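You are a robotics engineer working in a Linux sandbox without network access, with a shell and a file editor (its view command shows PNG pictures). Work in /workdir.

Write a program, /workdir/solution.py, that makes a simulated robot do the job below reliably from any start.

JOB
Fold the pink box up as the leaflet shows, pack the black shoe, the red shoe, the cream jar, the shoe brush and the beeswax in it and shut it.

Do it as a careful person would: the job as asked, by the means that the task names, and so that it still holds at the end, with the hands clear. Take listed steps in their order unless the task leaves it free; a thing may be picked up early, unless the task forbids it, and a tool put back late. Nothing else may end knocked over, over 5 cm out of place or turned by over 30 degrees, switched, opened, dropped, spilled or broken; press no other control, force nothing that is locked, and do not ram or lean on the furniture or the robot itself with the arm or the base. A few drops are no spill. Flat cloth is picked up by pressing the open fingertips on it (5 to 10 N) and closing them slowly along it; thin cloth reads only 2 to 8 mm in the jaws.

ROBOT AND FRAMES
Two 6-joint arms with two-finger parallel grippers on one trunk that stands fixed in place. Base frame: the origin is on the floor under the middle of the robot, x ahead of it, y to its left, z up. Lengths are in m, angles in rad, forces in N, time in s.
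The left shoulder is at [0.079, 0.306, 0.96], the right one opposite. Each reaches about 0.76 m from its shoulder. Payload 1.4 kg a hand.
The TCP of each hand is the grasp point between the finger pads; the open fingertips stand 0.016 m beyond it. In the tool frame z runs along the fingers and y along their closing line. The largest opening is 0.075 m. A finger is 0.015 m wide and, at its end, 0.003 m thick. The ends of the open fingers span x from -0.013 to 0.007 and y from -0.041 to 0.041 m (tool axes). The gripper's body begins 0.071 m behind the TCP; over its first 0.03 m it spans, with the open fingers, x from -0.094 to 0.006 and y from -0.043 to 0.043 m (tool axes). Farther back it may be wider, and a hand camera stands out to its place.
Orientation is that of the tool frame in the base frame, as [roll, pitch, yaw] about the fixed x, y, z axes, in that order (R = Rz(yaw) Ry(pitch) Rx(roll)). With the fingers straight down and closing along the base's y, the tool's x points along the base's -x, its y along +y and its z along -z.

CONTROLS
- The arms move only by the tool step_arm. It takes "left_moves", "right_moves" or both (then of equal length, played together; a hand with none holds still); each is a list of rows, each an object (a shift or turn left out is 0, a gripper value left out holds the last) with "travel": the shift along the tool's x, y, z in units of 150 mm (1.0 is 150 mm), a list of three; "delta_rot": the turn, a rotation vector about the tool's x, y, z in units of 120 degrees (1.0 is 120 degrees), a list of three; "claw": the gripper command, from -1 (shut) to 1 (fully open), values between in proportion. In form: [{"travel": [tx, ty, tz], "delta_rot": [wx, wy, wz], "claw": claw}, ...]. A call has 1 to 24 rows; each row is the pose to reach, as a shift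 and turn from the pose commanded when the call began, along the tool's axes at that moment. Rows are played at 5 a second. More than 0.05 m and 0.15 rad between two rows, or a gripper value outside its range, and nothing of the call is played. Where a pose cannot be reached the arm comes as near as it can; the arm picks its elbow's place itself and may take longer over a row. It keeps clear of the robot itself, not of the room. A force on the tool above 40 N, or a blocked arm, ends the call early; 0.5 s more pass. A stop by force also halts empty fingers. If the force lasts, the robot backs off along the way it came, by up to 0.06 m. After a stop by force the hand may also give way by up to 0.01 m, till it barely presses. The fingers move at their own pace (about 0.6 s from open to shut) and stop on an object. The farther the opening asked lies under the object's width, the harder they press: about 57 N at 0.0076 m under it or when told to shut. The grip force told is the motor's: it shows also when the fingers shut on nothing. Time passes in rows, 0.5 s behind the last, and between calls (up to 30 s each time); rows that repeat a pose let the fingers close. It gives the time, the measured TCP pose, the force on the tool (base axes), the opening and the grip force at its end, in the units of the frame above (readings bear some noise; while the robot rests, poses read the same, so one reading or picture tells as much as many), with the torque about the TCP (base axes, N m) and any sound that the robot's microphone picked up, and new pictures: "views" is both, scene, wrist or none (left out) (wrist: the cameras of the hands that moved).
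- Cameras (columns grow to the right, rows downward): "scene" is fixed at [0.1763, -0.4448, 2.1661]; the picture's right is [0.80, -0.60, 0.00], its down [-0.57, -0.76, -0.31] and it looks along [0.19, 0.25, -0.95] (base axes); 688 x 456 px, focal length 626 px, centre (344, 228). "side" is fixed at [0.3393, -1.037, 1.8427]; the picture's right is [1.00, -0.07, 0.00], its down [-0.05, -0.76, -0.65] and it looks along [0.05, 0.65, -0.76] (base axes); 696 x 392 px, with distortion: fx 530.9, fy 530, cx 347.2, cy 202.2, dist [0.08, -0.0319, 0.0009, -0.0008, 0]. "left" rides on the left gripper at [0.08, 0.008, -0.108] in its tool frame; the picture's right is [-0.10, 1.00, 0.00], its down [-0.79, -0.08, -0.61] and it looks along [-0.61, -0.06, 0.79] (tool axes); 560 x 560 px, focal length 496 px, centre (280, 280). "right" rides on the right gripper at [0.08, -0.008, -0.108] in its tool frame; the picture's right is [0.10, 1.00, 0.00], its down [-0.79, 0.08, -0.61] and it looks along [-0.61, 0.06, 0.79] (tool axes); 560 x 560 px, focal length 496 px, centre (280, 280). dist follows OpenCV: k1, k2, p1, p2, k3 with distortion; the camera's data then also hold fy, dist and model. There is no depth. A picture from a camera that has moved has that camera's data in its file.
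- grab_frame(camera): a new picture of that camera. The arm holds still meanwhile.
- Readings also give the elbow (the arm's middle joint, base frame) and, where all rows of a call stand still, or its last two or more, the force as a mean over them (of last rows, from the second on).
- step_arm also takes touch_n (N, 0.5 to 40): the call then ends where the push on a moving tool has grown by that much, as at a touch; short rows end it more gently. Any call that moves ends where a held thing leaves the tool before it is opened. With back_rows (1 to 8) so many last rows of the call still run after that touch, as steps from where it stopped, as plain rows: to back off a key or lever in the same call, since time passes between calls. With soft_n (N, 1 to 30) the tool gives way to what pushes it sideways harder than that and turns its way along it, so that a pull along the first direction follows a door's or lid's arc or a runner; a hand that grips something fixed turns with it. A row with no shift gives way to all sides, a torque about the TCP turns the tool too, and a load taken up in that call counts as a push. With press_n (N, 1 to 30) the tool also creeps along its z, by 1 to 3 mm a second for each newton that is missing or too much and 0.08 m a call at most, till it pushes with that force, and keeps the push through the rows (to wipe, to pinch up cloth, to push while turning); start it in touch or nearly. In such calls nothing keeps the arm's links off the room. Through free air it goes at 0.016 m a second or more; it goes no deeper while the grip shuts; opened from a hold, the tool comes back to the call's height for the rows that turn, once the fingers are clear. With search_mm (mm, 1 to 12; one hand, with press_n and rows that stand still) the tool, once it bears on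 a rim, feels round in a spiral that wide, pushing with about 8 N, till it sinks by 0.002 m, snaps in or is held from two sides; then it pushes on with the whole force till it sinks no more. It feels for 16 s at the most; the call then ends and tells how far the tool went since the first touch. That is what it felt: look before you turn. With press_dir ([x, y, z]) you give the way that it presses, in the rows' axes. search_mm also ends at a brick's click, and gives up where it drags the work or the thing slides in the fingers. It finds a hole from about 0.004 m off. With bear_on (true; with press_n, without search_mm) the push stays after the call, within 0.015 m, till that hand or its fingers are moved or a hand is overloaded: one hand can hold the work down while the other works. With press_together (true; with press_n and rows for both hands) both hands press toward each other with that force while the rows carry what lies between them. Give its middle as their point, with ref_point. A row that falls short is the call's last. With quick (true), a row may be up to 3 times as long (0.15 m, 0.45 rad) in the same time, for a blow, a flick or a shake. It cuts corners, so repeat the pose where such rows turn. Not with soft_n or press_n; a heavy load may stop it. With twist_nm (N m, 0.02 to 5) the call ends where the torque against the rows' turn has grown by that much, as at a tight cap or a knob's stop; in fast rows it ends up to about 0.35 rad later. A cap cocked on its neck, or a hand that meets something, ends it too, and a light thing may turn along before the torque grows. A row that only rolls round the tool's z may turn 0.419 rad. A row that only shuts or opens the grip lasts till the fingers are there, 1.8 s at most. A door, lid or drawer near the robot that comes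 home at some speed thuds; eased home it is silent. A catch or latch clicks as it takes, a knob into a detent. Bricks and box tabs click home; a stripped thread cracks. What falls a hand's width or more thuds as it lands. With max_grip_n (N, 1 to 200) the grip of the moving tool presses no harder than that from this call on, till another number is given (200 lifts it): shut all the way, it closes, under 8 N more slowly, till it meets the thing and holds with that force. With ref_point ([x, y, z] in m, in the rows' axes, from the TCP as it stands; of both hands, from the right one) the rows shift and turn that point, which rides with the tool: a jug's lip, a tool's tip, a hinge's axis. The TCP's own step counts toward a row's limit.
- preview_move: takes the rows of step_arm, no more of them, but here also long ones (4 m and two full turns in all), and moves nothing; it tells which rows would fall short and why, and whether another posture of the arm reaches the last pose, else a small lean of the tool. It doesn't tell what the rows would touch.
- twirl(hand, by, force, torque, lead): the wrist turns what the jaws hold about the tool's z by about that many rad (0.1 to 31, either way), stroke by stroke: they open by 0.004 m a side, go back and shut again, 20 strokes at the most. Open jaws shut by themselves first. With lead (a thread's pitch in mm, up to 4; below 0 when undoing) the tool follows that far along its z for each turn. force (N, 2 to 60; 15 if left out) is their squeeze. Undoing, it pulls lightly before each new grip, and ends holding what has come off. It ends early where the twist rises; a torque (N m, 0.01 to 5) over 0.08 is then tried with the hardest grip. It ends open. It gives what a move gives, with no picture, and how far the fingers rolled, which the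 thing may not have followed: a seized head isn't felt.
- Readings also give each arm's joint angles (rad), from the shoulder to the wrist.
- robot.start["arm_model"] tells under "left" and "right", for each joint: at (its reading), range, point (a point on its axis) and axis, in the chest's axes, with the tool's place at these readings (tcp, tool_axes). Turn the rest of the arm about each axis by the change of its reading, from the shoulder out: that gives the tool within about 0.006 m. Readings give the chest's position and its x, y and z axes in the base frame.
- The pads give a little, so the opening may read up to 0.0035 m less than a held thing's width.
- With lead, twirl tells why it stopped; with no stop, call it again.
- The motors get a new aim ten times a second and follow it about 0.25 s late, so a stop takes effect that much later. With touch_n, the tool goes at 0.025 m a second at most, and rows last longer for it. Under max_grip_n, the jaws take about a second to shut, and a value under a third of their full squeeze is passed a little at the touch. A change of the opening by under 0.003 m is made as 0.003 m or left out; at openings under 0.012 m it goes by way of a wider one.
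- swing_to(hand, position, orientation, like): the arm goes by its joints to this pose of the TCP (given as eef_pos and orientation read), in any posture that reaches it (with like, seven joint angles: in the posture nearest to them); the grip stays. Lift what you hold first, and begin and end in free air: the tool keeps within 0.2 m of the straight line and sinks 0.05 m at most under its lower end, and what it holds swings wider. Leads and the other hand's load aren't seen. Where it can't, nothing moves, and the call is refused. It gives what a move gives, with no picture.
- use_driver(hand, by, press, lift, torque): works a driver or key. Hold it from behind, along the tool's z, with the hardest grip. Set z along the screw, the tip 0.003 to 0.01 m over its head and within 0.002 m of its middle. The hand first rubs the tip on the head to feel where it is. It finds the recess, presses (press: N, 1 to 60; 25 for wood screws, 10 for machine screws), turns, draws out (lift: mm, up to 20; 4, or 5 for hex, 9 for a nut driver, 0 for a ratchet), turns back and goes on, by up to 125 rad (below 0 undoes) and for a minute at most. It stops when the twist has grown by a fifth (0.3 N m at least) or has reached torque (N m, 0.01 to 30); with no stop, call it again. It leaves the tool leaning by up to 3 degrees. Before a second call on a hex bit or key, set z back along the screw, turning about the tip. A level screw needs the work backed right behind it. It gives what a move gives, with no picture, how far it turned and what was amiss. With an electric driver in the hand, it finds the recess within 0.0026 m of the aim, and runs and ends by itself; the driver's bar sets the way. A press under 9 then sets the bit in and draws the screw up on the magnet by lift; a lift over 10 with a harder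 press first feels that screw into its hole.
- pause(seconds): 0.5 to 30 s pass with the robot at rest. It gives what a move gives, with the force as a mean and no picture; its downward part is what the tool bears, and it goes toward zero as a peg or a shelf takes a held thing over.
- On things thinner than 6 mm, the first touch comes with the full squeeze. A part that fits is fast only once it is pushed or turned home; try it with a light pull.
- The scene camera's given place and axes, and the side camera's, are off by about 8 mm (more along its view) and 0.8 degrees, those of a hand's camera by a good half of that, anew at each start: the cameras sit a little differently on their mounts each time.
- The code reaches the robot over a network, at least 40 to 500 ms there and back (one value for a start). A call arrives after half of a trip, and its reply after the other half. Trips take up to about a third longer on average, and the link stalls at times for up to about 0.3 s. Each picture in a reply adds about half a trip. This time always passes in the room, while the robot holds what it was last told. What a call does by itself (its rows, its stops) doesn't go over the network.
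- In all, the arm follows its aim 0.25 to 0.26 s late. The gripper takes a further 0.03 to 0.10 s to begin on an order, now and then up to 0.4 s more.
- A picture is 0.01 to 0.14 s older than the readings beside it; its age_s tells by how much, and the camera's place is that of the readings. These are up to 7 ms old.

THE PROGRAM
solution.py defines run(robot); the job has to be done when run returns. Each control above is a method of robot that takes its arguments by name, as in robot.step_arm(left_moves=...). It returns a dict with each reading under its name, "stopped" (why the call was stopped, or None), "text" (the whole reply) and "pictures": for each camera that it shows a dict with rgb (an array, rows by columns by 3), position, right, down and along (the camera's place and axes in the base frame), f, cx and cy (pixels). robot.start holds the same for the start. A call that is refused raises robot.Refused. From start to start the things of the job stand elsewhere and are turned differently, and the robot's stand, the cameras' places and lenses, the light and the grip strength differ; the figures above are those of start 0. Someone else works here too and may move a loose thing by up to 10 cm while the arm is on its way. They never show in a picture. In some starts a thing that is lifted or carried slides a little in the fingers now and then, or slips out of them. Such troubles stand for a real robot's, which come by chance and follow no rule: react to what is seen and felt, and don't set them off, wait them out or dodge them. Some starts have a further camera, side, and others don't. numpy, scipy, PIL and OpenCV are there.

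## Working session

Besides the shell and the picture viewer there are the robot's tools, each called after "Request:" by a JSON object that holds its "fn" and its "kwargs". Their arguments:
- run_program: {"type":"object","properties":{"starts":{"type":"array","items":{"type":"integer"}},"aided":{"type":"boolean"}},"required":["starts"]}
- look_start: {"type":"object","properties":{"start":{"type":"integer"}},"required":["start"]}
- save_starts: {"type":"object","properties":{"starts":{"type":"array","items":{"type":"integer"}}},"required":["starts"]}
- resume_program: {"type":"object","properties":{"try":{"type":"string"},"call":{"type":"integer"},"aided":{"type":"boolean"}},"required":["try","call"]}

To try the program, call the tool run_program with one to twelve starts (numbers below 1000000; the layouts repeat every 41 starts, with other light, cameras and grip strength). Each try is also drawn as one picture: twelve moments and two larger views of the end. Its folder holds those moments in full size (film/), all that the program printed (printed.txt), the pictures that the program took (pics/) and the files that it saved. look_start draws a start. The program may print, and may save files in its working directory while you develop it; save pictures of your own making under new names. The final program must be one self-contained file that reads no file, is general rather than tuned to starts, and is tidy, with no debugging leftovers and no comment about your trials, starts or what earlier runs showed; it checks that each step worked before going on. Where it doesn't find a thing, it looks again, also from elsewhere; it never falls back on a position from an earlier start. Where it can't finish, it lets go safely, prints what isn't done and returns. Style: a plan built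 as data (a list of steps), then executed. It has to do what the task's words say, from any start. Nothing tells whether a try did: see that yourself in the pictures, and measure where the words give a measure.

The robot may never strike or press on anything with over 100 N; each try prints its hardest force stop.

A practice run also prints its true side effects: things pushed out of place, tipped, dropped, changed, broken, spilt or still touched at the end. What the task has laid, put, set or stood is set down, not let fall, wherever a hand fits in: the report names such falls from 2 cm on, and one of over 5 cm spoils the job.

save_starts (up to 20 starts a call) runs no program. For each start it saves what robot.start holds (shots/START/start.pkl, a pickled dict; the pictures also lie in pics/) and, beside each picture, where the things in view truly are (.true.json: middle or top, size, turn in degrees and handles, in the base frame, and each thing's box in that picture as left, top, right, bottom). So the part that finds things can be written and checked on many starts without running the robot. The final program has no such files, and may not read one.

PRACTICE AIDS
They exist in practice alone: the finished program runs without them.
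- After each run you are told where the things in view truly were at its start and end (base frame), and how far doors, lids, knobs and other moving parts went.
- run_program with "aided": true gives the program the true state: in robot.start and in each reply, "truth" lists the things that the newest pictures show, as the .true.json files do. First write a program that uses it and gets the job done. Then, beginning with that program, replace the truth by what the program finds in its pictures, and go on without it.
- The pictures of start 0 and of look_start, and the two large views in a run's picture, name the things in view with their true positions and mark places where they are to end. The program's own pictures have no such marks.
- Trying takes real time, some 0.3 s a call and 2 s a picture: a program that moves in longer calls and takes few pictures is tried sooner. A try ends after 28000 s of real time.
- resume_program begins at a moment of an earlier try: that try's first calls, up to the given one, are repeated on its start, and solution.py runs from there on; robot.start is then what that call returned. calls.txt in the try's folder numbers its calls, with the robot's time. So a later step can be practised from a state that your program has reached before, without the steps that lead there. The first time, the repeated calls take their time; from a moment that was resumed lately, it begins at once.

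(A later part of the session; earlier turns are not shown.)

```bash
cd /workdir && cat > t_a.py <<'E'
from ck import *
names=['jaw']*8+['h%d'%i for i in range(13)]+['w']+['l3_%d'%i for i in range(6)]+['l2_%d'%i for i in range(6)]
for run,start,call,nm in ((109,231,338,'left back ear'),(107,131,None,'right back ear')):
    if call is None:
        call=max(int(f[-8:-4]) for f in glob.glob(f'runs/{run}_start{start}/ck_*.pkl') if int(f[-8:-4])<369)
    cell=load(run,start,call); step=[s for s in open_steps(cell) if s.name==nm][0]
    box=cell.world.box() if run==109 else box_at(364.1,-13.8,-179.2)
    score,ways=step.planner(cell)(box,0.0); print(score,[ (w.arm.hand,getattr(w,'pitch',None)) for w in ways])
    g,h=ways
    fg=sweep(g.arm,stack(g.outline()),cell.fixtures)[1]; fh=sweep(h.arm,stack(h.outline()),cell.fixtures)[1]
    print(np.degrees(solve(h.arm.hand,h.at(0).tool)))
    for i in range(len(fg)):
        D=length(fg[i,0][:,None]-fh[-1,0][None])-RADII[:,None]-RADII
        a,b=np.unravel_index(D.argmin(),D.shape); print(i,'%.0f'%D.min(),names[a],names[b],fg[i,0,a],fh[-1,0,b],np.degrees(solve(g.arm.hand,g.outline()[i].tool)))
    for w,f in ((g,fg),(h,fh)): print(w.arm.hand,'lowest links',f[:,0,BEHIND_HAND,2].min(0)-RADII[BEHIND_HAND]-TABLE, 'leaflet',cKDTree(cell.fixtures).query(f[:,0,BEHIND_HAND])[0].min(0)-RADII[BEHIND_HAND])
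E
python3 t_a.py; sed -n 350,360p runs/109_start231/calls.txt | cut -c1-200; ls runs/109_start231/film
```

```text
16.192392342519348 [('right', np.float64(90.0)), ('left', None)]
[ -40.4   46.9    0.9   42.2    0.  -100.8]
0 50 h0 l3_1 [463.3 -91.  904.5] [427.4 -13.3 924.4] [ 18.4  49.6 -21.9  63.6   1.5 -56.3]
1 72 h0 l3_1 [462.2 -90.  854.4] [427.4 -13.3 924.4] [ 18.6  53.4 -17.   54.9   1.5 -56.2]
2 72 h0 l3_1 [462.2 -90.  854.4] [427.4 -13.3 924.4] [ 18.6  53.4 -17.   54.9   1.5 -56.2]
3 91 h4 l3_1 [ 459.3 -122.7  865.9] [427.4 -13.3 924.4] [ 17.5  54.6 -19.3  56.    1.5  -1.5]
4 37 h12 l3_1 [399.8 -90.1 912. ] [427.4 -13.3 924.4] [ 16.3  53.6 -17.2  55.    1.4  53.1]
5 35 h12 l3_1 [501.5 -42.1 910.8] [427.4 -13.3 924.4] [ 16.1  51.3 -12.8  53.    1.4 108.7]
6 53 h12 l3_2 [ 392.8 -103.5  962. ] [426.3 -12.7 945.4] [ 16.3  50.1 -22.6  63.9   1.4  46.1]
right lowest links [180.6 221.4 167.4 189.5 262.1 262.4 176.8 252.5 281.1 312.3 331.2 333.8 313.6] leaflet [245.1 243.8 173.6 186.3 276.9 266.8 198.  290.7 334.2 360.1 410.8 418.6 401.1]
left lowest links [158.8 199.9 147.4 169.4 241.4 240.6 156.3 238.2 273.5 307.1 336.5 351.5 347.2] leaflet [320.5 324.7 267.9 280.8 337.5 372.4 286.9 366.  402.4 421.  466.1 480.8 535.2]
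350 590.5 s step_arm
351 591.4 s step_arm
352 592.2 s step_arm
353 596.5 s step_arm
354 601.9 s step_arm
355 604.6 s step_arm
356 610.2 s pause
357 614.2 s step_arm
358 617.1 s step_arm
359 619.1 s swing_to
360 620.8 s swing_to
00_0s.png
01_54s.png
02_156s.png
03_271s.png
04_485s.png
05_622s.png
06_837s.png
07_921s.png
08_967s.png
09_1032s.png
10_1107s.png
11_1182s.pngTraceback (most recent call last):
  File "/workdir/t_a.py", line 6, in <module>
    cell=load(run,start,call); step=[s for s in open_steps(cell) if s.name==nm][0]
                                    ~~~~~~~~~~~~~~~~~~~~~~~~~~~~~~~~~~~~~~~~~~~^^^
IndexError: list index out of range
```

```bash
cd /workdir && for d in runs/108_start* runs/109_start*; do echo -n "$d "; awk '/== DO front wall/{f=1} f&&/ anch /{print; exit}' $d/log.txt | sed -E 's/.*g[0-9.]+\/[0-9]+//' | tr '\n' ' '; grep -m1 "('tip', 30" $d/log.txt | cut -c1-110 | sed -E 's/.*(\(.tip)/\1/' | tr '\n' ' '; echo; done; python3 stats.py - 108 109 | head -60
```

```text
runs/108_start127  SL89 FL90 BL89 BR89 ('tip', 30, '32') tip [-18.   74.5] P [-5.4  0.  -3.3] g54.4/0 SL88 FL106 FR106 BL88 FW91 WT19 IW12 
runs/108_start128  SL86 FL90 BL89 BR86 ('tip', 30, '30') tip [-16.3  74.4] P [-5.7  0.3 -3. ] g54.8/0 FL105 FR105 BL89 BR86 FW91 WT18 IW12 
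runs/108_start132  SR86 FR89 BL84 BR89 ('tip', 30, '37') tip [-23.   75.6] P [-4.5  0.  -3.3] g54.1/0 SR86 FL101 FR102 BR89 FW91 WT26 IW13 
runs/108_start135  SR86 FR89 BL89 BR89 ('tip', 30, '34') tip [-19.   73.7] P [-5.  -0.2 -2.8] g54.1/0 SR85 FL106 FR106 BR89 FW91 WT22 IW12 
runs/108_start137  SL90 FL89 BL90 BR89 ('tip', 30, '30') tip [-16.9  75. ] P [-5.6  0.1 -3.5] g54.2/0 SL89 FL104 FR104 BL90 FW91 WT19 IW12 
runs/108_start139  SL87 SR87 BL89 BR89 ('tip', 30, '32') tip [-18.2  74.8] P [-5.5  0.2 -3.3] g54.6/0 FL105 FR105 BL89 BR89 FW91 WT20 IW12 
runs/108_start140  SL87 SR88 BL89 BR89 ('tip', 30, '30') tip [-16.4  74.2] P [-5.5  0.2 -3.1] g54.3/0 FL104 FR104 BL89 BR89 FW91 WT18 IW12 
runs/108_start142  SL87 SR86 BL89 BR89 ('tip', 30, '28') tip [-15.3  75.1] P [-5.9  0.1 -3.4] g54.0/0 FL105 FR104 BL89 BR89 FW91 WT16 IW12 
runs/108_start143  SL88 SR87 BL89 BR89 ('tip', 30, '31') tip [-17.4  74.5] P [-5.7  0.3 -3.2] g54.7/0 FL102 FR103 BL89 BR89 FW91 WT20 IW12 
runs/108_start146  SL86 SR87 BL85 BR89 ('tip', 30, '28') tip [-15.   73.9] P [-5.6 -0.4 -3.3] g54.5/0 SR86 FL103 FR103 BL85 BR89 FW91 WT16 IW12 
runs/108_start185  SL86 SR87 BL90 BR89 ('tip', 30, '30') tip [-16.3  74.1] P [-5.8 -0.4 -3. ] g54.1/0 FL103 FR102 BL90 BR89 FW91 WT18 IW12 
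runs/108_start201  SL88 SR88 BL89 BR89 ('tip', 30, '29') tip [-15.3  73.6] P [-6.   0.3 -3. ] g54.5/0 FL106 FR106 BL89 BR89 FW91 WT19 IW12 
runs/109_start205  SR86 FR90 BL89 BR90 ('tip', 30, '30') tip [-15.3  72.2] P [-5.6 -0.3 -2.6] g54.2/0 SR85 FL108 FR108 BR90 FW92 WT18 IW12 
runs/109_start216  SL87 FL89 BL87 BR88 ('tip', 30, '30') tip [-15.5  72.3] P [-5.5  0.3 -2.7] g54.3/0 SL87 FL108 FR108 BL87 FW92 WT19 IW12 
runs/109_start217  SL88 FL90 BL89 BR86 ('tip', 30, '32') tip [-18.  74.] P [-5.6  0.1 -3. ] g54.5/0 SL87 FL106 FR106 BL89 FW91 WT21 IW12 
runs/109_start221  SL88 SR88 BL89 BR90 ('tip', 30, '32') tip [-17.6  73.9] P [-5.  -0.4 -2.9] g54.4/0 FL104 FR104 BL89 BR90 FW91 WT21 IW12 
runs/109_start225  SL88 SR86 BL89 BR88 ('tip', 30, '33') tip [-19.2  74.3] P [-5.3  0.2 -2.8] g54.6/0 SL88 FL104 FR103 BL89 BR87 FW91 WT21 IW12 
runs/109_start226  SL86 SR86 BL89 BR86 ('tip', 30, '31') tip [-15.9  72.2] P [-5.4  0.5 -2.5] g54.5/0 FL108 FR108 BL89 BR86 FW92 WT19 IW12 
runs/109_start228  SL86 SR88 BL89 BR89 ('tip', 30, '31') tip [-17.7  75.1] P [-5.4 -0.1 -3.5] g54.4/0 FL104 FR103 BL89 BR89 FW91 WT19 IW12 
runs/109_start229  SL89 SR86 BL89 BR86 ('tip', 30, '32') tip [-18.3  74.9] P [-5.5 -0.4 -3.3] g54.2/0 FL105 FR105 BL89 BR86 FW91 WT19 IW12 
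runs/109_start230  SL86 SR86 BL90 BR89 ('tip', 30, '30') tip [-16.1  74. ] P [-5.6  0.1 -3.2] g54.7/0 SL85 FL108 FR108 BL90 BR89 FW91 WT17 IW12 
runs/109_start231  SL86 SR76 BL86 BR89 ('tip', 30, '38') tip [-25.1  76.3] P [-4.3 -0.5 -3.6] g54.4/0 FL126 FR114 BL86 BR89 FW95 WT19 IW12 
runs/109_start233  SL87 SR87 BL89 BR89 ('tip', 30, '33') tip [-19.8  76. ] P [-5.1  0.3 -3.5] g54.3/0 SL87 FL101 FR101 BL89 BR89 FW91 WT22 IW13 
runs/109_start242  SL85 FL89 BL89 BR90 ('tip', 30, '31') tip [-17.3  74.1] P [-5.8  0.3 -2.9] g54.0/0 SL84 FL105 FR108 BL89 FW92 WT18 IW12 
Clamp  3/51; Drag  0/3; Grasp  33/141; Grip back ear 1/49; Grip front ear 1/49; Grip lid flap 8/30; Grip wing 2/46; LidStroke  0/22; Roll  17/40; SideStroke  19/68; Sweep  21/35; aside 9/166; carry 16/231; slide 5/95
3 Clamp : the side is not between the jaws
1 Grasp : a move was stopped 
8 Grasp : the beeswax is not where it was
2 Grasp : the black shoe did not come down to its place
14 Grasp : the black shoe is not between the jaws
1 Grasp : the black shoe is not where it was
1 Grasp : the red shoe is not between the jaws
1 Grasp : the red shoe slipped from the jaws
1 Grasp : the shoe brush is not between the jaws
4 Grasp : there is no place for the box at which the arms can go on
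1 Grip back ear: an arm cannot follow its way
1 Grip front ear: the box is not where it was
8 Grip lid flap: it found no way there; nothing moved
2 Grip wing: it found no way there; nothing moved
2 Roll : the box is not where it was
3 Roll : the front wall slipped off the finger
3 Roll : the inner wall does not go down into the box
8 Roll : the inner wall slipped off the finger
1 Roll : the inner wall's tabs did not click into their slots
3 SideStroke : a move was stopped 
9 SideStroke : an arm cannot follow its way
7 SideStroke : the side slipped off the finger
16 Sweep : the fingers did not hook over the lid's rim
2 Sweep : the hand did not get hold of the box
3 Sweep : the lid has come open again
1 aside: it found no way there; nothing moved
1 aside: the arm cannot reach its place
1 aside: the fingers came down on the black shoe
1 aside: the inner wall does not go down into the box
2 aside: the red shoe is not between the jaws
1 aside: the red shoe is not where it was
1 aside: the red shoe slipped from the jaws
1 aside: the shoe brush is not where it was
2 carry: an arm cannot follow its way
5 carry: the arms cannot reach what is to be done
1 carry: the box cannot be made out
2 carry: the box is not where it was
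6 carry: the hand did not get hold of the box
3 slide: an arm cannot follow its way
2 slide: it found no way there; nothing moved
```

```bash
cd /workdir && cat sd.py; python3 sd.py 108 109 | cut -c1-200
```

```text
import re,sys,glob
# bends of the sides
for d in sorted(sum([glob.glob(f'runs/{r}_start*') for r in sys.argv[1:]],[])):
    L=open(d+'/log.txt').read().split('\n')
    for i,l in enumerate(L):
        if l.startswith('== DO') and 'Clamp' in l:
            k='SL' if 'left side' in l else 'SR'
            j=next((j for j in range(i,len(L)) if L[j].startswith('  survey')),len(L)-1); seg=L[i:j+1]
            def g(tag):
                m=next((re.search(r'tip \[(.*?)\].*?g([\d.]+)/(\d+)(?:.* '+k+r'(-?\d+))?',x) for x in seg if ' '+tag+' tip' in x),None)
                return '%s g%s %s'%(','.join('%.0f'%float(v) for v in m[1].split()),m[2],m[4]) if m else '-'
            b,t=(re.search(k+r'(-?\d+)',x) for x in seg[-1].split('|')[:2])
            print(d[5:].replace('_start',':'),k,l.split('Clamp ')[1].replace('along0, ','').replace('sense','s').replace('pitch','p'),'|',g('clamped'),'|',g('over'),'| sq',*[x.split()[1][:3] for x in seg if 'squeezed' in x],'| end',t and t[1],'bel',b and b[1],*[x[9:32] for x in seg if x.startswith('Setb')])
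108:127 SL r{s1, p0} | -7,24 g2.4 76 | -23,19 g2.7 146 | sq 2.9 2.7 2.7 2.5 | end 86 bel 88
108:127 SR r{s-1, p0} | -4,22 g3.2 76 | -18,14 g1.9 152 | sq 1.9 3.2 2.9 2.5 | end None bel 94
108:128 SL r{s1, p0} | -6,24 g2.2 77 | -19,12 g1.9 151 | sq 3.3 2.6 | end None bel 93
108:128 SR r{s-1, p0} | 0,21 g2.2 78 | -19,8 g2.2 150 | sq 3.0 2.2 | end None bel 80
108:132 SL l{s1, p0} | -6,22 g3.4 74 | -19,11 g2.1 151 | sq 2.1 3.4 2.9 2.6 | end None bel 82
108:132 SR l{s-1, p0} | -4,21 g2.1 78 | -20,7 g2.1 150 | sq 3.1 2.6 | end None bel 90
108:135 SL r{s1, p0} | -6,24 g2.0 77 | -20,12 g2.0 150 | sq 3.4 3.1 2.7 | end None bel 93
108:135 SR r{s-1, p0} | -5,21 g2.0 78 | -18,19 g2.7 146 | sq 3.4 2.7 2.7 4.8 2.4 | end None bel 85
108:137 SL r{s1, p0} | -3,21 g2.2 78 | -20,8 g2.2 150 | sq 3.4 2.9 2.5 | end None bel 91
108:137 SR r{s-1, p0} | -2,21 g2.2 77 | -18,9 g2.2 150 | sq 3.8 3.1 2.5 | end None bel 85
108:139 SL r{s1, p-10} | 0,20 g9.0 57 | -18,12 g2.0 151 | sq 2.2 3.4 3.1 2.8 | end None bel 93
108:139 SR r{s-1, p-10} | -6,29 g2.2 75 | -17,13 g2.2 151 | sq 3.4 3.1 3.1 | end None bel 92
108:140 SL l{s1, p0} | -4,21 g2.2 78 | -20,8 g2.2 150 | sq 3.5 3.0 2.7 | end None bel 85
108:140 SR l{s-1, p0} | -5,21 g2.4 77 | -19,14 g2.2 149 | sq 3.2 3.0 3.0 | end None bel 90
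108:142 SL r{s1, p0} | -4,21 g2.3 78 | -24,22 g2.7 144 | sq 2.7 2.7 2.7 2.7 2.3 | end None bel 90
108:142 SR r{s-1, p-10} | -5,21 g2.3 77 | -18,16 g2.3 149 | sq 3.8 3.4 3.4 | end None bel 91
108:143 SL l{s1, p0} | -3,22 g2.2 78 | -20,8 g2.2 149 | sq 3.5 2.6 | end None bel 91
108:143 SR l{s-1, p0} | -3,22 g2.2 78 | -19,8 g2.2 150 | sq 3.8 2.9 2.6 | end None bel 90
108:146 SR r{s-1, p0} | -1,19 g2.2 79 | -20,14 g2.2 148 | sq 3.1 3.1 2.9 | end None bel 91
108:146 SL l{s1, p0} | -2,22 g2.3 78 | -20,15 g2.2 147 | sq 3.2 3.2 3.2 | end None bel 87
108:185 SL r{s1, p0} | -4,20 g7.4 60 | -18,13 g1.9 152 | sq 2.1 3.0 3.0 2.7 | end 90 bel 93
108:185 SR r{s-1, p0} | -2,21 g2.2 78 | -16,14 g2.1 149 | sq 2.9 2.6 | end None bel 86
108:201 SL r{s1, p0} | -0,19 g8.7 57 | -17,13 g2.1 151 | sq 2.1 3.5 3.0 2.8 | end None bel 93
108:201 SR r{s-1, p0} | -3,19 g2.1 78 | -18,7 g2.1 150 | sq 3.2 2.5 | end None bel 90
109:205 SL r{s-1, p0} | 1,21 g2.4 80 | -19,9 g2.0 151 | sq 3.6 2.9 2.6 | end None bel 80
109:205 SR r{s1, p0} | -3,24 g2.4 78 | -20,10 g2.0 150 | sq 3.7 2.6 | end None bel 92
109:216 SL l{s1, p0} | -2,20 g2.3 78 | -20,9 g2.3 151 | sq 3.4 3.0 2.7 | end None bel 84
109:216 SR r{s-1, p0} | -3,21 g2.3 78 | -25,20 g2.7 143 | sq 2.7 2.7 2.7 3.0 2.7 2.7 | end None bel 90
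109:217 SL r{s1, p0} | -0,18 g8.3 57 | -17,13 g2.0 151 | sq 2.3 3.3 2.6 | end None bel 92
109:217 SR r{s-1, p0} | -1,22 g2.0 79 | -20,13 g2.3 149 | sq 3.3 2.6 | end None bel 85
109:221 SL r{s-1, p0} | -3,21 g2.2 78 | -22,16 g2.2 148 | sq 3.2 3.6 3.2 | end None bel 85
109:221 SR r{s1, p0} | -3,23 g2.2 78 | -20,9 g2.2 150 | sq 3.2 2.9 2.5 | end None bel 91
109:225 SL r{s1, p0} | -1,20 g8.2 59 | -19,12 g2.0 151 | sq 2.3 3.1 3.1 2.7 | end None bel 83
109:225 SR r{s-1, p0} | -2,22 g2.0 79 | -19,16 g2.3 148 | sq 3.5 3.1 2.7 | end None bel 90
109:226 SL r{s1, p0} | -5,23 g2.1 77 | -19,8 g2.1 151 | sq 3.4 2.9 2.5 | end 87 bel 90
109:226 SR r{s-1, p0} | -5,22 g2.9 76 | -16,18 g3.6 143 | sq 2.0 3.5 3.6 3.6 2.9 2.9 2.7 | end None bel 86
109:228 SL r{s-1, p0} | -4,21 g2.1 78 | -17,16 g2.2 149 | sq 3.8 3.8 3.7 | end None bel 89
109:228 SR r{s1, p0} | -7,25 g2.4 76 | -20,11 g2.1 150 | sq 3.3 3.1 2.9 | end 89 bel 92
109:229 SL r{s1, p0} | -3,9 g0.0 None | - | sq | end None bel 25 the left side is not be
109:229 SR r{s-1, p0} | -2,20 g2.0 78 | -21,5 g2.2 149 | sq 3.6 2.8 2.4 | end None bel 91
109:229 SL r{s1, p0} | -1,17 g8.6 49 | - | sq 5.2 5.2 0.0 | end 23 bel 21 the left side is not be
109:229 SL r{s1, p0} | -5,20 g2.4 77 | -20,6 g2.2 150 | sq 3.6 2.8 2.4 | end None bel 90
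109:230 SL r{s1, p0} | -2,21 g7.9 51 | - | sq 5.1 0.0 | end None bel 12 the left side is not be
109:230 SL r{s1, p0} | -4,20 g2.3 77 | -22,16 g2.2 148 | sq 3.4 2.7 2.7 | end None bel 92
109:230 SR r{s-1, p0} | -3,20 g2.3 78 | -21,15 g2.1 146 | sq 3.0 2.7 2.5 | end None bel 85
109:231 SL l{s1, p0} | -3,17 g2.2 78 | -20,6 g2.2 149 | sq 2.9 2.3 | end None bel 87
109:231 SR l{s-1, p0} | -6,22 g2.2 77 | -21,8 g2.2 149 | sq 3.1 2.5 | end None bel 92
109:233 SL l{s1, p0} | -2,26 g2.3 77 | -23,16 g2.3 148 | sq 3.4 3.0 2.7 | end None bel 85
109:233 SR l{s-1, p0} | -1,21 g5.3 44 | -20,14 g2.3 149 | sq 3.4 3.4 4.6 3.0 3.0 3.0 | end None bel 91
109:242 SR l{s-1, p0} | 0,20 g7.9 57 | -16,12 g2.2 151 | sq 2.2 3.2 2.9 2.5 | end None bel 94
109:242 SL l{s1, p0} | -5,24 g2.2 76 | -18,10 g2.2 151 | sq 3.2 2.9 2.5 | end None bel 81
```

```bash
cd /workdir && cat > sl.py <<'E'
import re,sys,glob
# first strokes of the sides
for d in sorted(sum([glob.glob(f'runs/{r}_start*') for r in sys.argv[1:]],[])):
    L=open(d+'/log.txt').read().split('\n')
    for i,l in enumerate(L):
        if l.startswith('== DO') and 'SideStroke' in l:
            k='SL' if 'left side' in l else 'SR'
            j=next((j for j in range(i+1,len(L)) if L[j].startswith(('== DO','Setb'))),len(L)-1); seg=L[i:j+1]
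            ang=lambda x:(re.findall(' '+k+r'(-?\d+)',x) or ['0'])[0]
            first=[ang(x) for x in seg if re.search(r'^\s+\d+ \d+ tip',x)]
            an=[x for x in seg if ' anch ' in x]; up=[ang(x) for x in seg if ' up tip' in x]
            a0=re.search(r'tip \[(.*?)\] P \[(.*?)\]',an[0]) if an else None
            print(d[5:].replace('_start',':'),k,l.split('score ')[1].replace('along0, ','').replace('sense','s').replace('pitch','p').replace('SideStroke','').replace('Hold','')[:48],'|',' '.join(first),'| up',*up,'|',a0 and ' '.join((a0[1]+' ; '+a0[2]).split()),seg[-1][9:30] if seg[-1].startswith('Setb') else '')
E
python3 sl.py 108 109 | cut -c1-170
```

```text
108:127 SR 20 at [ 350.8 -134.6   99.4]  l{s-1, p10}  r{} | 5 9 14 14 14 19 20 26 | up 88 | 41.1 -1.3 ; -10.9 0.2 -1.8 
108:127 SL 15 at [ 351.1 -135.1   99.3]  r{s1, p10}  l{} | 10 13 19 23 | up 78 | 40.9 -1. ; -10.8 -0. -2.1 
108:128 SR 18 at [ 395.3 -147.1   57.5]  l{s-1, p-20}  r{} | 7 13 16 | up | 40.6 0.2 ; -10.8 -0.5 -2.7 a move was stopped (s
108:128 SR 18 at [ 395.1 -145.9   57.5]  l{s-1, p-20}  r{} | 8 10 17 18 19 22 23 | up 89 | 40.9 -0.7 ; -10.4 -0.3 -2.2 
108:128 SL 17 at [ 335.7 -142.4   94.4]  r{s1, p0}  l{} | 8 12 0 | up 0 | 40.8 -1.3 ; -10.8 0.2 -2.3 an arm cannot follow 
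108:128 SL 17 at [ 344.1 -131.3  117.2]  r{s1, p10}  l{} | 7 11 14 16 20 21 5 | up 77 | 40.4 -1.3 ; -10.5 0.1 -2.3 
108:132 SL 16 at [355.2  64.3  57.6]  r{s1, p20}  l{} | 8 12 19 20 26 | up 88 | 41.6 -1.1 ; -11.3 -0.5 -2.1 
108:132 SR 14 at [355.9  65.   57.6]  l{s-1, p0}  r{} | 7 11 15 21 22 | up 77 | 41. -0.6 ; -10.4 -0. -2.4 
108:135 SL 20 at [353.9 -74.1 110.9]  r{s1, p0}  l{} | 7 12 0 | up 0 | 41. -1. ; -10.7 0. -2.3 the left side slipped
108:135 SL 20 at [353.3 -74.2 111.1]  r{s1, p0}  l{} | 8 14 16 21 26 | up 79 | 41. -1.1 ; -11. -0. -2.2 
108:135 SR 20 at [352.9 -74.2 111.1]  l{s-1, p20}  r{} | 7 14 20 24 | up 84 | 41.2 -0.9 ; -10.5 0.1 -1.5 
108:137 SL 17 at [382.9 -98.3 108.9]  r{s1, p10}  l{} | 8 12 16 20 22 25 | up 83 | 40.6 -1. ; -10.5 -0. -2.1 
108:137 SR 20 at [382.6 -97.5 108.9]  l{s-1, p10}  r{} | 6 12 15 16 20 20 23 | up 91 | 41.2 -1. ; -10.9 -0.4 -2.4 
108:139 SL 17 at [365.3 -85.6 102.9]  r{s1, p0}  l{} | 8 12 0 0 | up 78 | 40.8 -1.1 ; -10.8 0. -2.2 
108:139 SR 21 at [365.1 -85.1 102.9]  l{s-1, p10}  r{} | 8 12 17 18 22 22 26 | up 90 | 41. -1.1 ; -10.7 0.2 -1.7 
108:140 SR 16 at [373.4  -4.9  48.5]  l{s-1, p0}  r{} | 8 11 14 18 5 | up 82 | 40.9 -1.2 ; -10.6 0.3 -2. 
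108:140 SL 15 at [373.7  -6.   48.5]  r{s1, p20}  l{} | 8 12 17 21 24 | up 85 | 41.1 -0.7 ; -11.1 -0.5 -2. 
108:142 SR 20 at [ 403.2 -104.    61.6]  l{s-1, p-10}  r{} | 7 10 0 | up 0 | 40.2 -0.3 ; -10.5 -0.2 -2.3 the right side slippe
108:142 SR 20 at [ 403.5 -104.    61.5]  l{s-1, p-10}  r{} | 6 11 0 0 | up 0 | 40.2 -0.5 ; -10.2 -0.3 -2.2 the right side slippe
108:142 SL 17 at [366.1 -57.6 117.3]  r{s1, p0}  l{} | 7 10 15 18 2 | up 78 | 40.7 -0.9 ; -10.5 0. -2.2 
108:142 SR 20 at [366.6 -57.6 117.2]  l{s-1, p20}  r{} | 8 13 22 | up 83 | 41.4 -1.4 ; -11.2 0.2 -1.6 
108:143 SL 19 at [366.8  59.3  58.2]  r{s1, p20}  l{} | 7 11 14 15 20 23 | up 88 | 41.2 -0.7 ; -11.2 -0.3 -1.9 
108:143 SR 15 at [367.4  60.6  58.2]  l{s-1, p0}  r{} | 5 10 14 17 22 | up 79 | 40.5 -1.4 ; -10.2 0.1 -2.1 
108:146 SR 21 at [ 394.6 -140.5  100.9]  l{s-1, p10}  r{} | 6 8 13 13 16 20 22 | up 92 | 41.1 -0.7 ; -11.1 -0.4 -2.3 
108:146 SL 19 at [387.4 120.   75.1]  r{s1, p10}  l{} | 8 15 19 19 21 30 | up 90 | 41.2 -0.9 ; -11.2 0. -2. 
108:185 SR 21 at [ 360.1 -150.4   89.2]  l{s-1, p0}  r{} | 5 10 14 14 0 | up 0 | 40.9 -0.9 ; -10.7 -0.2 -2. the right side slippe
108:185 SR 21 at [ 360.6 -150.5   89.2]  l{s-1, p0}  r{} | 6 10 15 16 16 16 2 | up 83 | 41. -1. ; -10.8 -0.1 -1.9 
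108:185 SL 15 at [ 360.8 -150.8   89.2]  r{s1, p0}  l{} | 9 14 18 25 | up 75 | 40.9 -1.3 ; -10.7 0.1 -1.9 
108:201 SL 14 at [ 304.  -119.4  120.6]  r{s1, p20}  l{} | 9 11 16 17 19 21 22 | up 76 | 40.9 -1.7 ; -10.7 -0.2 -1.9 
108:201 SR 12 at [ 307.6 -124.2  121.8]  l{s-1, p20}  r{} | 7 13 16 18 21 25 | up 94 | 41. -0.9 ; -10.9 -0.1 -1.6 
109:205 SL 20 at [ 409.5 -122.3  -66.3]  l{s-1, p20}  r{} | 7 10 22 24 | up 91 | 41.1 -0.8 ; -11.1 0.2 -2. 
109:205 SR 14 at [ 410.8 -122.9  -66.4]  r{s1, p0}  l{} | 9 12 17 4 | up 73 | 40.8 -1.2 ; -10.6 0. -2.2 
109:216 SL 20 at [415.  116.5  64.1]  r{s1, p20}  l{} | 8 11 16 18 18 20 26 | up 91 | 41.2 -1.3 ; -10.9 0.2 -2.1 
109:216 SR 13 at [417.5 114.9  64.1]  l{s-1, p0}  r{} | 0 | up | 41.1 -0.6 ; -10.8 0.1 -2.4 an arm cannot follow 
109:216 SR 13 at [418.6 113.8  64.1]  l{s-1, p0}  r{} |  | up | 40.9 -0.6 ; -10.5 0.1 -2.4 an arm cannot follow 
109:216 SR 18 at [419.6 -88.7 119.6]  l{s-1, p20}  r{} | 6 12 16 18 19 23 | up 92 | 41.1 -1. ; -10.6 -0.2 -1.8 
109:217 SL 18 at [361.  -74.4 111.3]  r{s1, p0}  l{} | 7 11 15 18 3 | up 74 | 40.5 -1. ; -10.8 0.2 -2.4 
109:217 SR 20 at [360.7 -74.3 111.2]  l{s-1, p20}  r{} | 8 12 15 18 21 24 | up 86 | 41. -0.9 ; -10.7 -0. -1.9 
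109:221 SL 15 at [340.5 -63.6 -57.1]  l{s-1, p20}  r{} | 7 12 19 21 24 | up 93 | 41.2 -1.1 ; -10.6 -0.1 -1.8 
109:221 SR 13 at [341.4 -64.2 -57.1]  r{s1, p0}  l{} | 7 13 19 22 26 | up 85 | 40.4 -0.8 ; -10.4 -0.2 -2.3 
109:225 SR 20 at [351.9 -99.4 103. ]  l{s-1, p20}  r{} | 8 11 18 22 24 | up 87 | 41.2 -0.9 ; -11. 0.3 -1.8 
109:225 SL 16 at [352.2 -99.2 102.9]  r{s1, p10}  l{} | 8 12 14 17 25 | up 70 | 40.4 -1.2 ; -10.7 0.1 -2.3 
109:226 SR 21 at [ 360.3 -149.9   88.6]  l{s-1, p0}  r{} | 6 10 16 18 18 3 | up 87 | 41.2 -0.8 ; -10.7 -0.1 -1.9 
109:226 SL 15 at [ 360.9 -150.    88.6]  r{s1, p0}  l{} | 9 13 0 | up 0 | 40.9 -1.2 ; -10.8 0. -2.1 an arm cannot follow 
109:226 SL 15 at [ 361.  -149.5   88.6]  r{s1, p0}  l{} | 8 12 0 | up 0 | 40.9 -1.2 ; -10.8 -0. -1.9 an arm cannot follow 
109:226 SL 15 at [355.7 -76.4 110.3]  r{s1, p0}  l{} | 7 11 0 | up 0 | 40.9 -1.2 ; -10.7 0.1 -2.1 the left side slipped
109:226 SL 15 at [356.2 -76.1 110.3]  r{s1, p0}  l{} | 8 12 0 | up 0 | 40.8 -1.2 ; -10.5 -0. -2. the left side slipped
109:226 SL 15 at [ 322.  -161.9   97.6]  r{s1, p0}  l{} | 7 12 0 0 | up 5 | 40.9 -1.3 ; -10.6 0.1 -2.3 an arm cannot follow 
109:226 SL 15 at [ 321.8 -159.1   97.8]  r{s1, p0}  l{} | 16 20 24 30 | up 83 | 40.7 -1.1 ; -10.8 -0. -2.3 
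109:228 SL 22 at [ 374.4 -145.9  -91.7]  l{s-1, p0}  r{} | 6 10 16 17 20 20 4 | up 90 | 40.9 -0.8 ; -10.4 -0.2 -1.9 
109:228 SR 16 at [ 375.4 -145.7  -91.6]  r{s1, p0}  l{} | 9 12 16 4 4 | up 74 | 41.1 -1. ; -10.6 0.1 -2.1 
109:229 SL 21 at [ 325.  -131.4 -101.2]  l{s-1, p0}  r{} | 5 10 14 14 14 0 | up 0 | 40. -0.8 ; -10.6 -0.2 -2. the left side slipped
109:229 SR 20 at [ 325.1 -134.4 -101.1]  r{s1, p10}  l{} | 10 14 0 | up 0 | 40.7 -2.9 ; -10.6 0.3 -0.6 an arm cannot follow 
109:229 SR 13 at [ 355.6 -122.1  123.4]  l{s-1, p20}  r{} | 6 12 15 20 23 | up 92 | 40.8 -1.4 ; -11.1 0.3 -1.5 
109:229 SL 11 at [ 360.5 -130.7  123.6]  r{s1, p10}  l{} | 11 15 15 15 15 15 2 | up | 40.3 -4.5 ; -10.3 -0. -0.9 an arm cannot follow 
109:229 SL 15 at [ 351.1 -134.9   97.8]  r{s1, p10}  l{} | 13 17 20 25 | up | 39.7 -3.7 ; -10.2 0.2 -0.8 an arm cannot follow 
109:229 SL 12 at [346.4 -92.1  98.2]  r{s1, p20}  l{} | 75 | up 80 | 21.8 2.5 ; -7. 0.2 -4.2 
109:230 SR 20 at [ 384.7 -129.6  103.9]  l{s-1, p10}  r{} | 7 11 20 24 | up 91 | 41.3 -0.7 ; -11.1 0.3 -1.9 
109:230 SL 14 at [ 386.2 -129.   104. ]  r{s1, p0}  l{} | 6 11 15 19 20 20 5 | up 61 | 40.8 -0.8 ; -10.5 0.1 -2.4 
109:230 SL 15 at [377.3 -92.7 104.6]  r{s1, p0}  l{} | 77 | up 83 | 12.3 2.1 ; -5.7 -0.3 -4.5 
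109:231 SL 20 at [387.3  56.9  57.6]  r{s1, p20}  l{} | 7 11 17 17 19 3 | up 86 | 41.2 -1.1 ; -11. 0.1 -1.8 
109:231 SR 14 at [388.5  57.5  57.5]  l{s-1, p0}  r{} | 6 10 16 16 19 3 | up 81 | 40.8 -1.3 ; -10.3 -0.2 -2.4 
109:233 SL 20 at [383.9  61.1  59.2]  r{s1, p20}  l{} | 7 11 17 21 22 | up 89 | 41.2 -0.7 ; -11. 0.2 -2. 
109:233 SR 15 at [384.6  61.8  59.2]  l{s-1, p0}  r{} | 6 13 16 21 | up 76 | 40.9 -0.3 ; -10.6 0.2 -2.4 
109:242 SL 17 at [335.7 145.5  67.3]  r{s1, p20}  l{} | 5 | up | 41.7 -1.3 ; -11.3 -0.3 -1.7 a move was stopped (s
109:242 SL 18 at [335.7 143.7  67.3]  r{s1, p20}  l{} | 7 11 15 18 20 | up | 41.8 -1.1 ; -11. -0.6 -1.4 a move was stopped (s
109:242 SL 18 at [336.3 144.2  67.4]  r{s1, p20}  l{} | 13 19 26 33 | up 87 | 41.5 -1.1 ; -11. -0.3 -1.7 
109:242 SR 18 at [302.3 118.6  61.2]  l{s-1, p0}  r{} | 6 12 16 3 3 | up 74 | 40.9 -0.8 ; -10.9 -0.1 -2.7 
```

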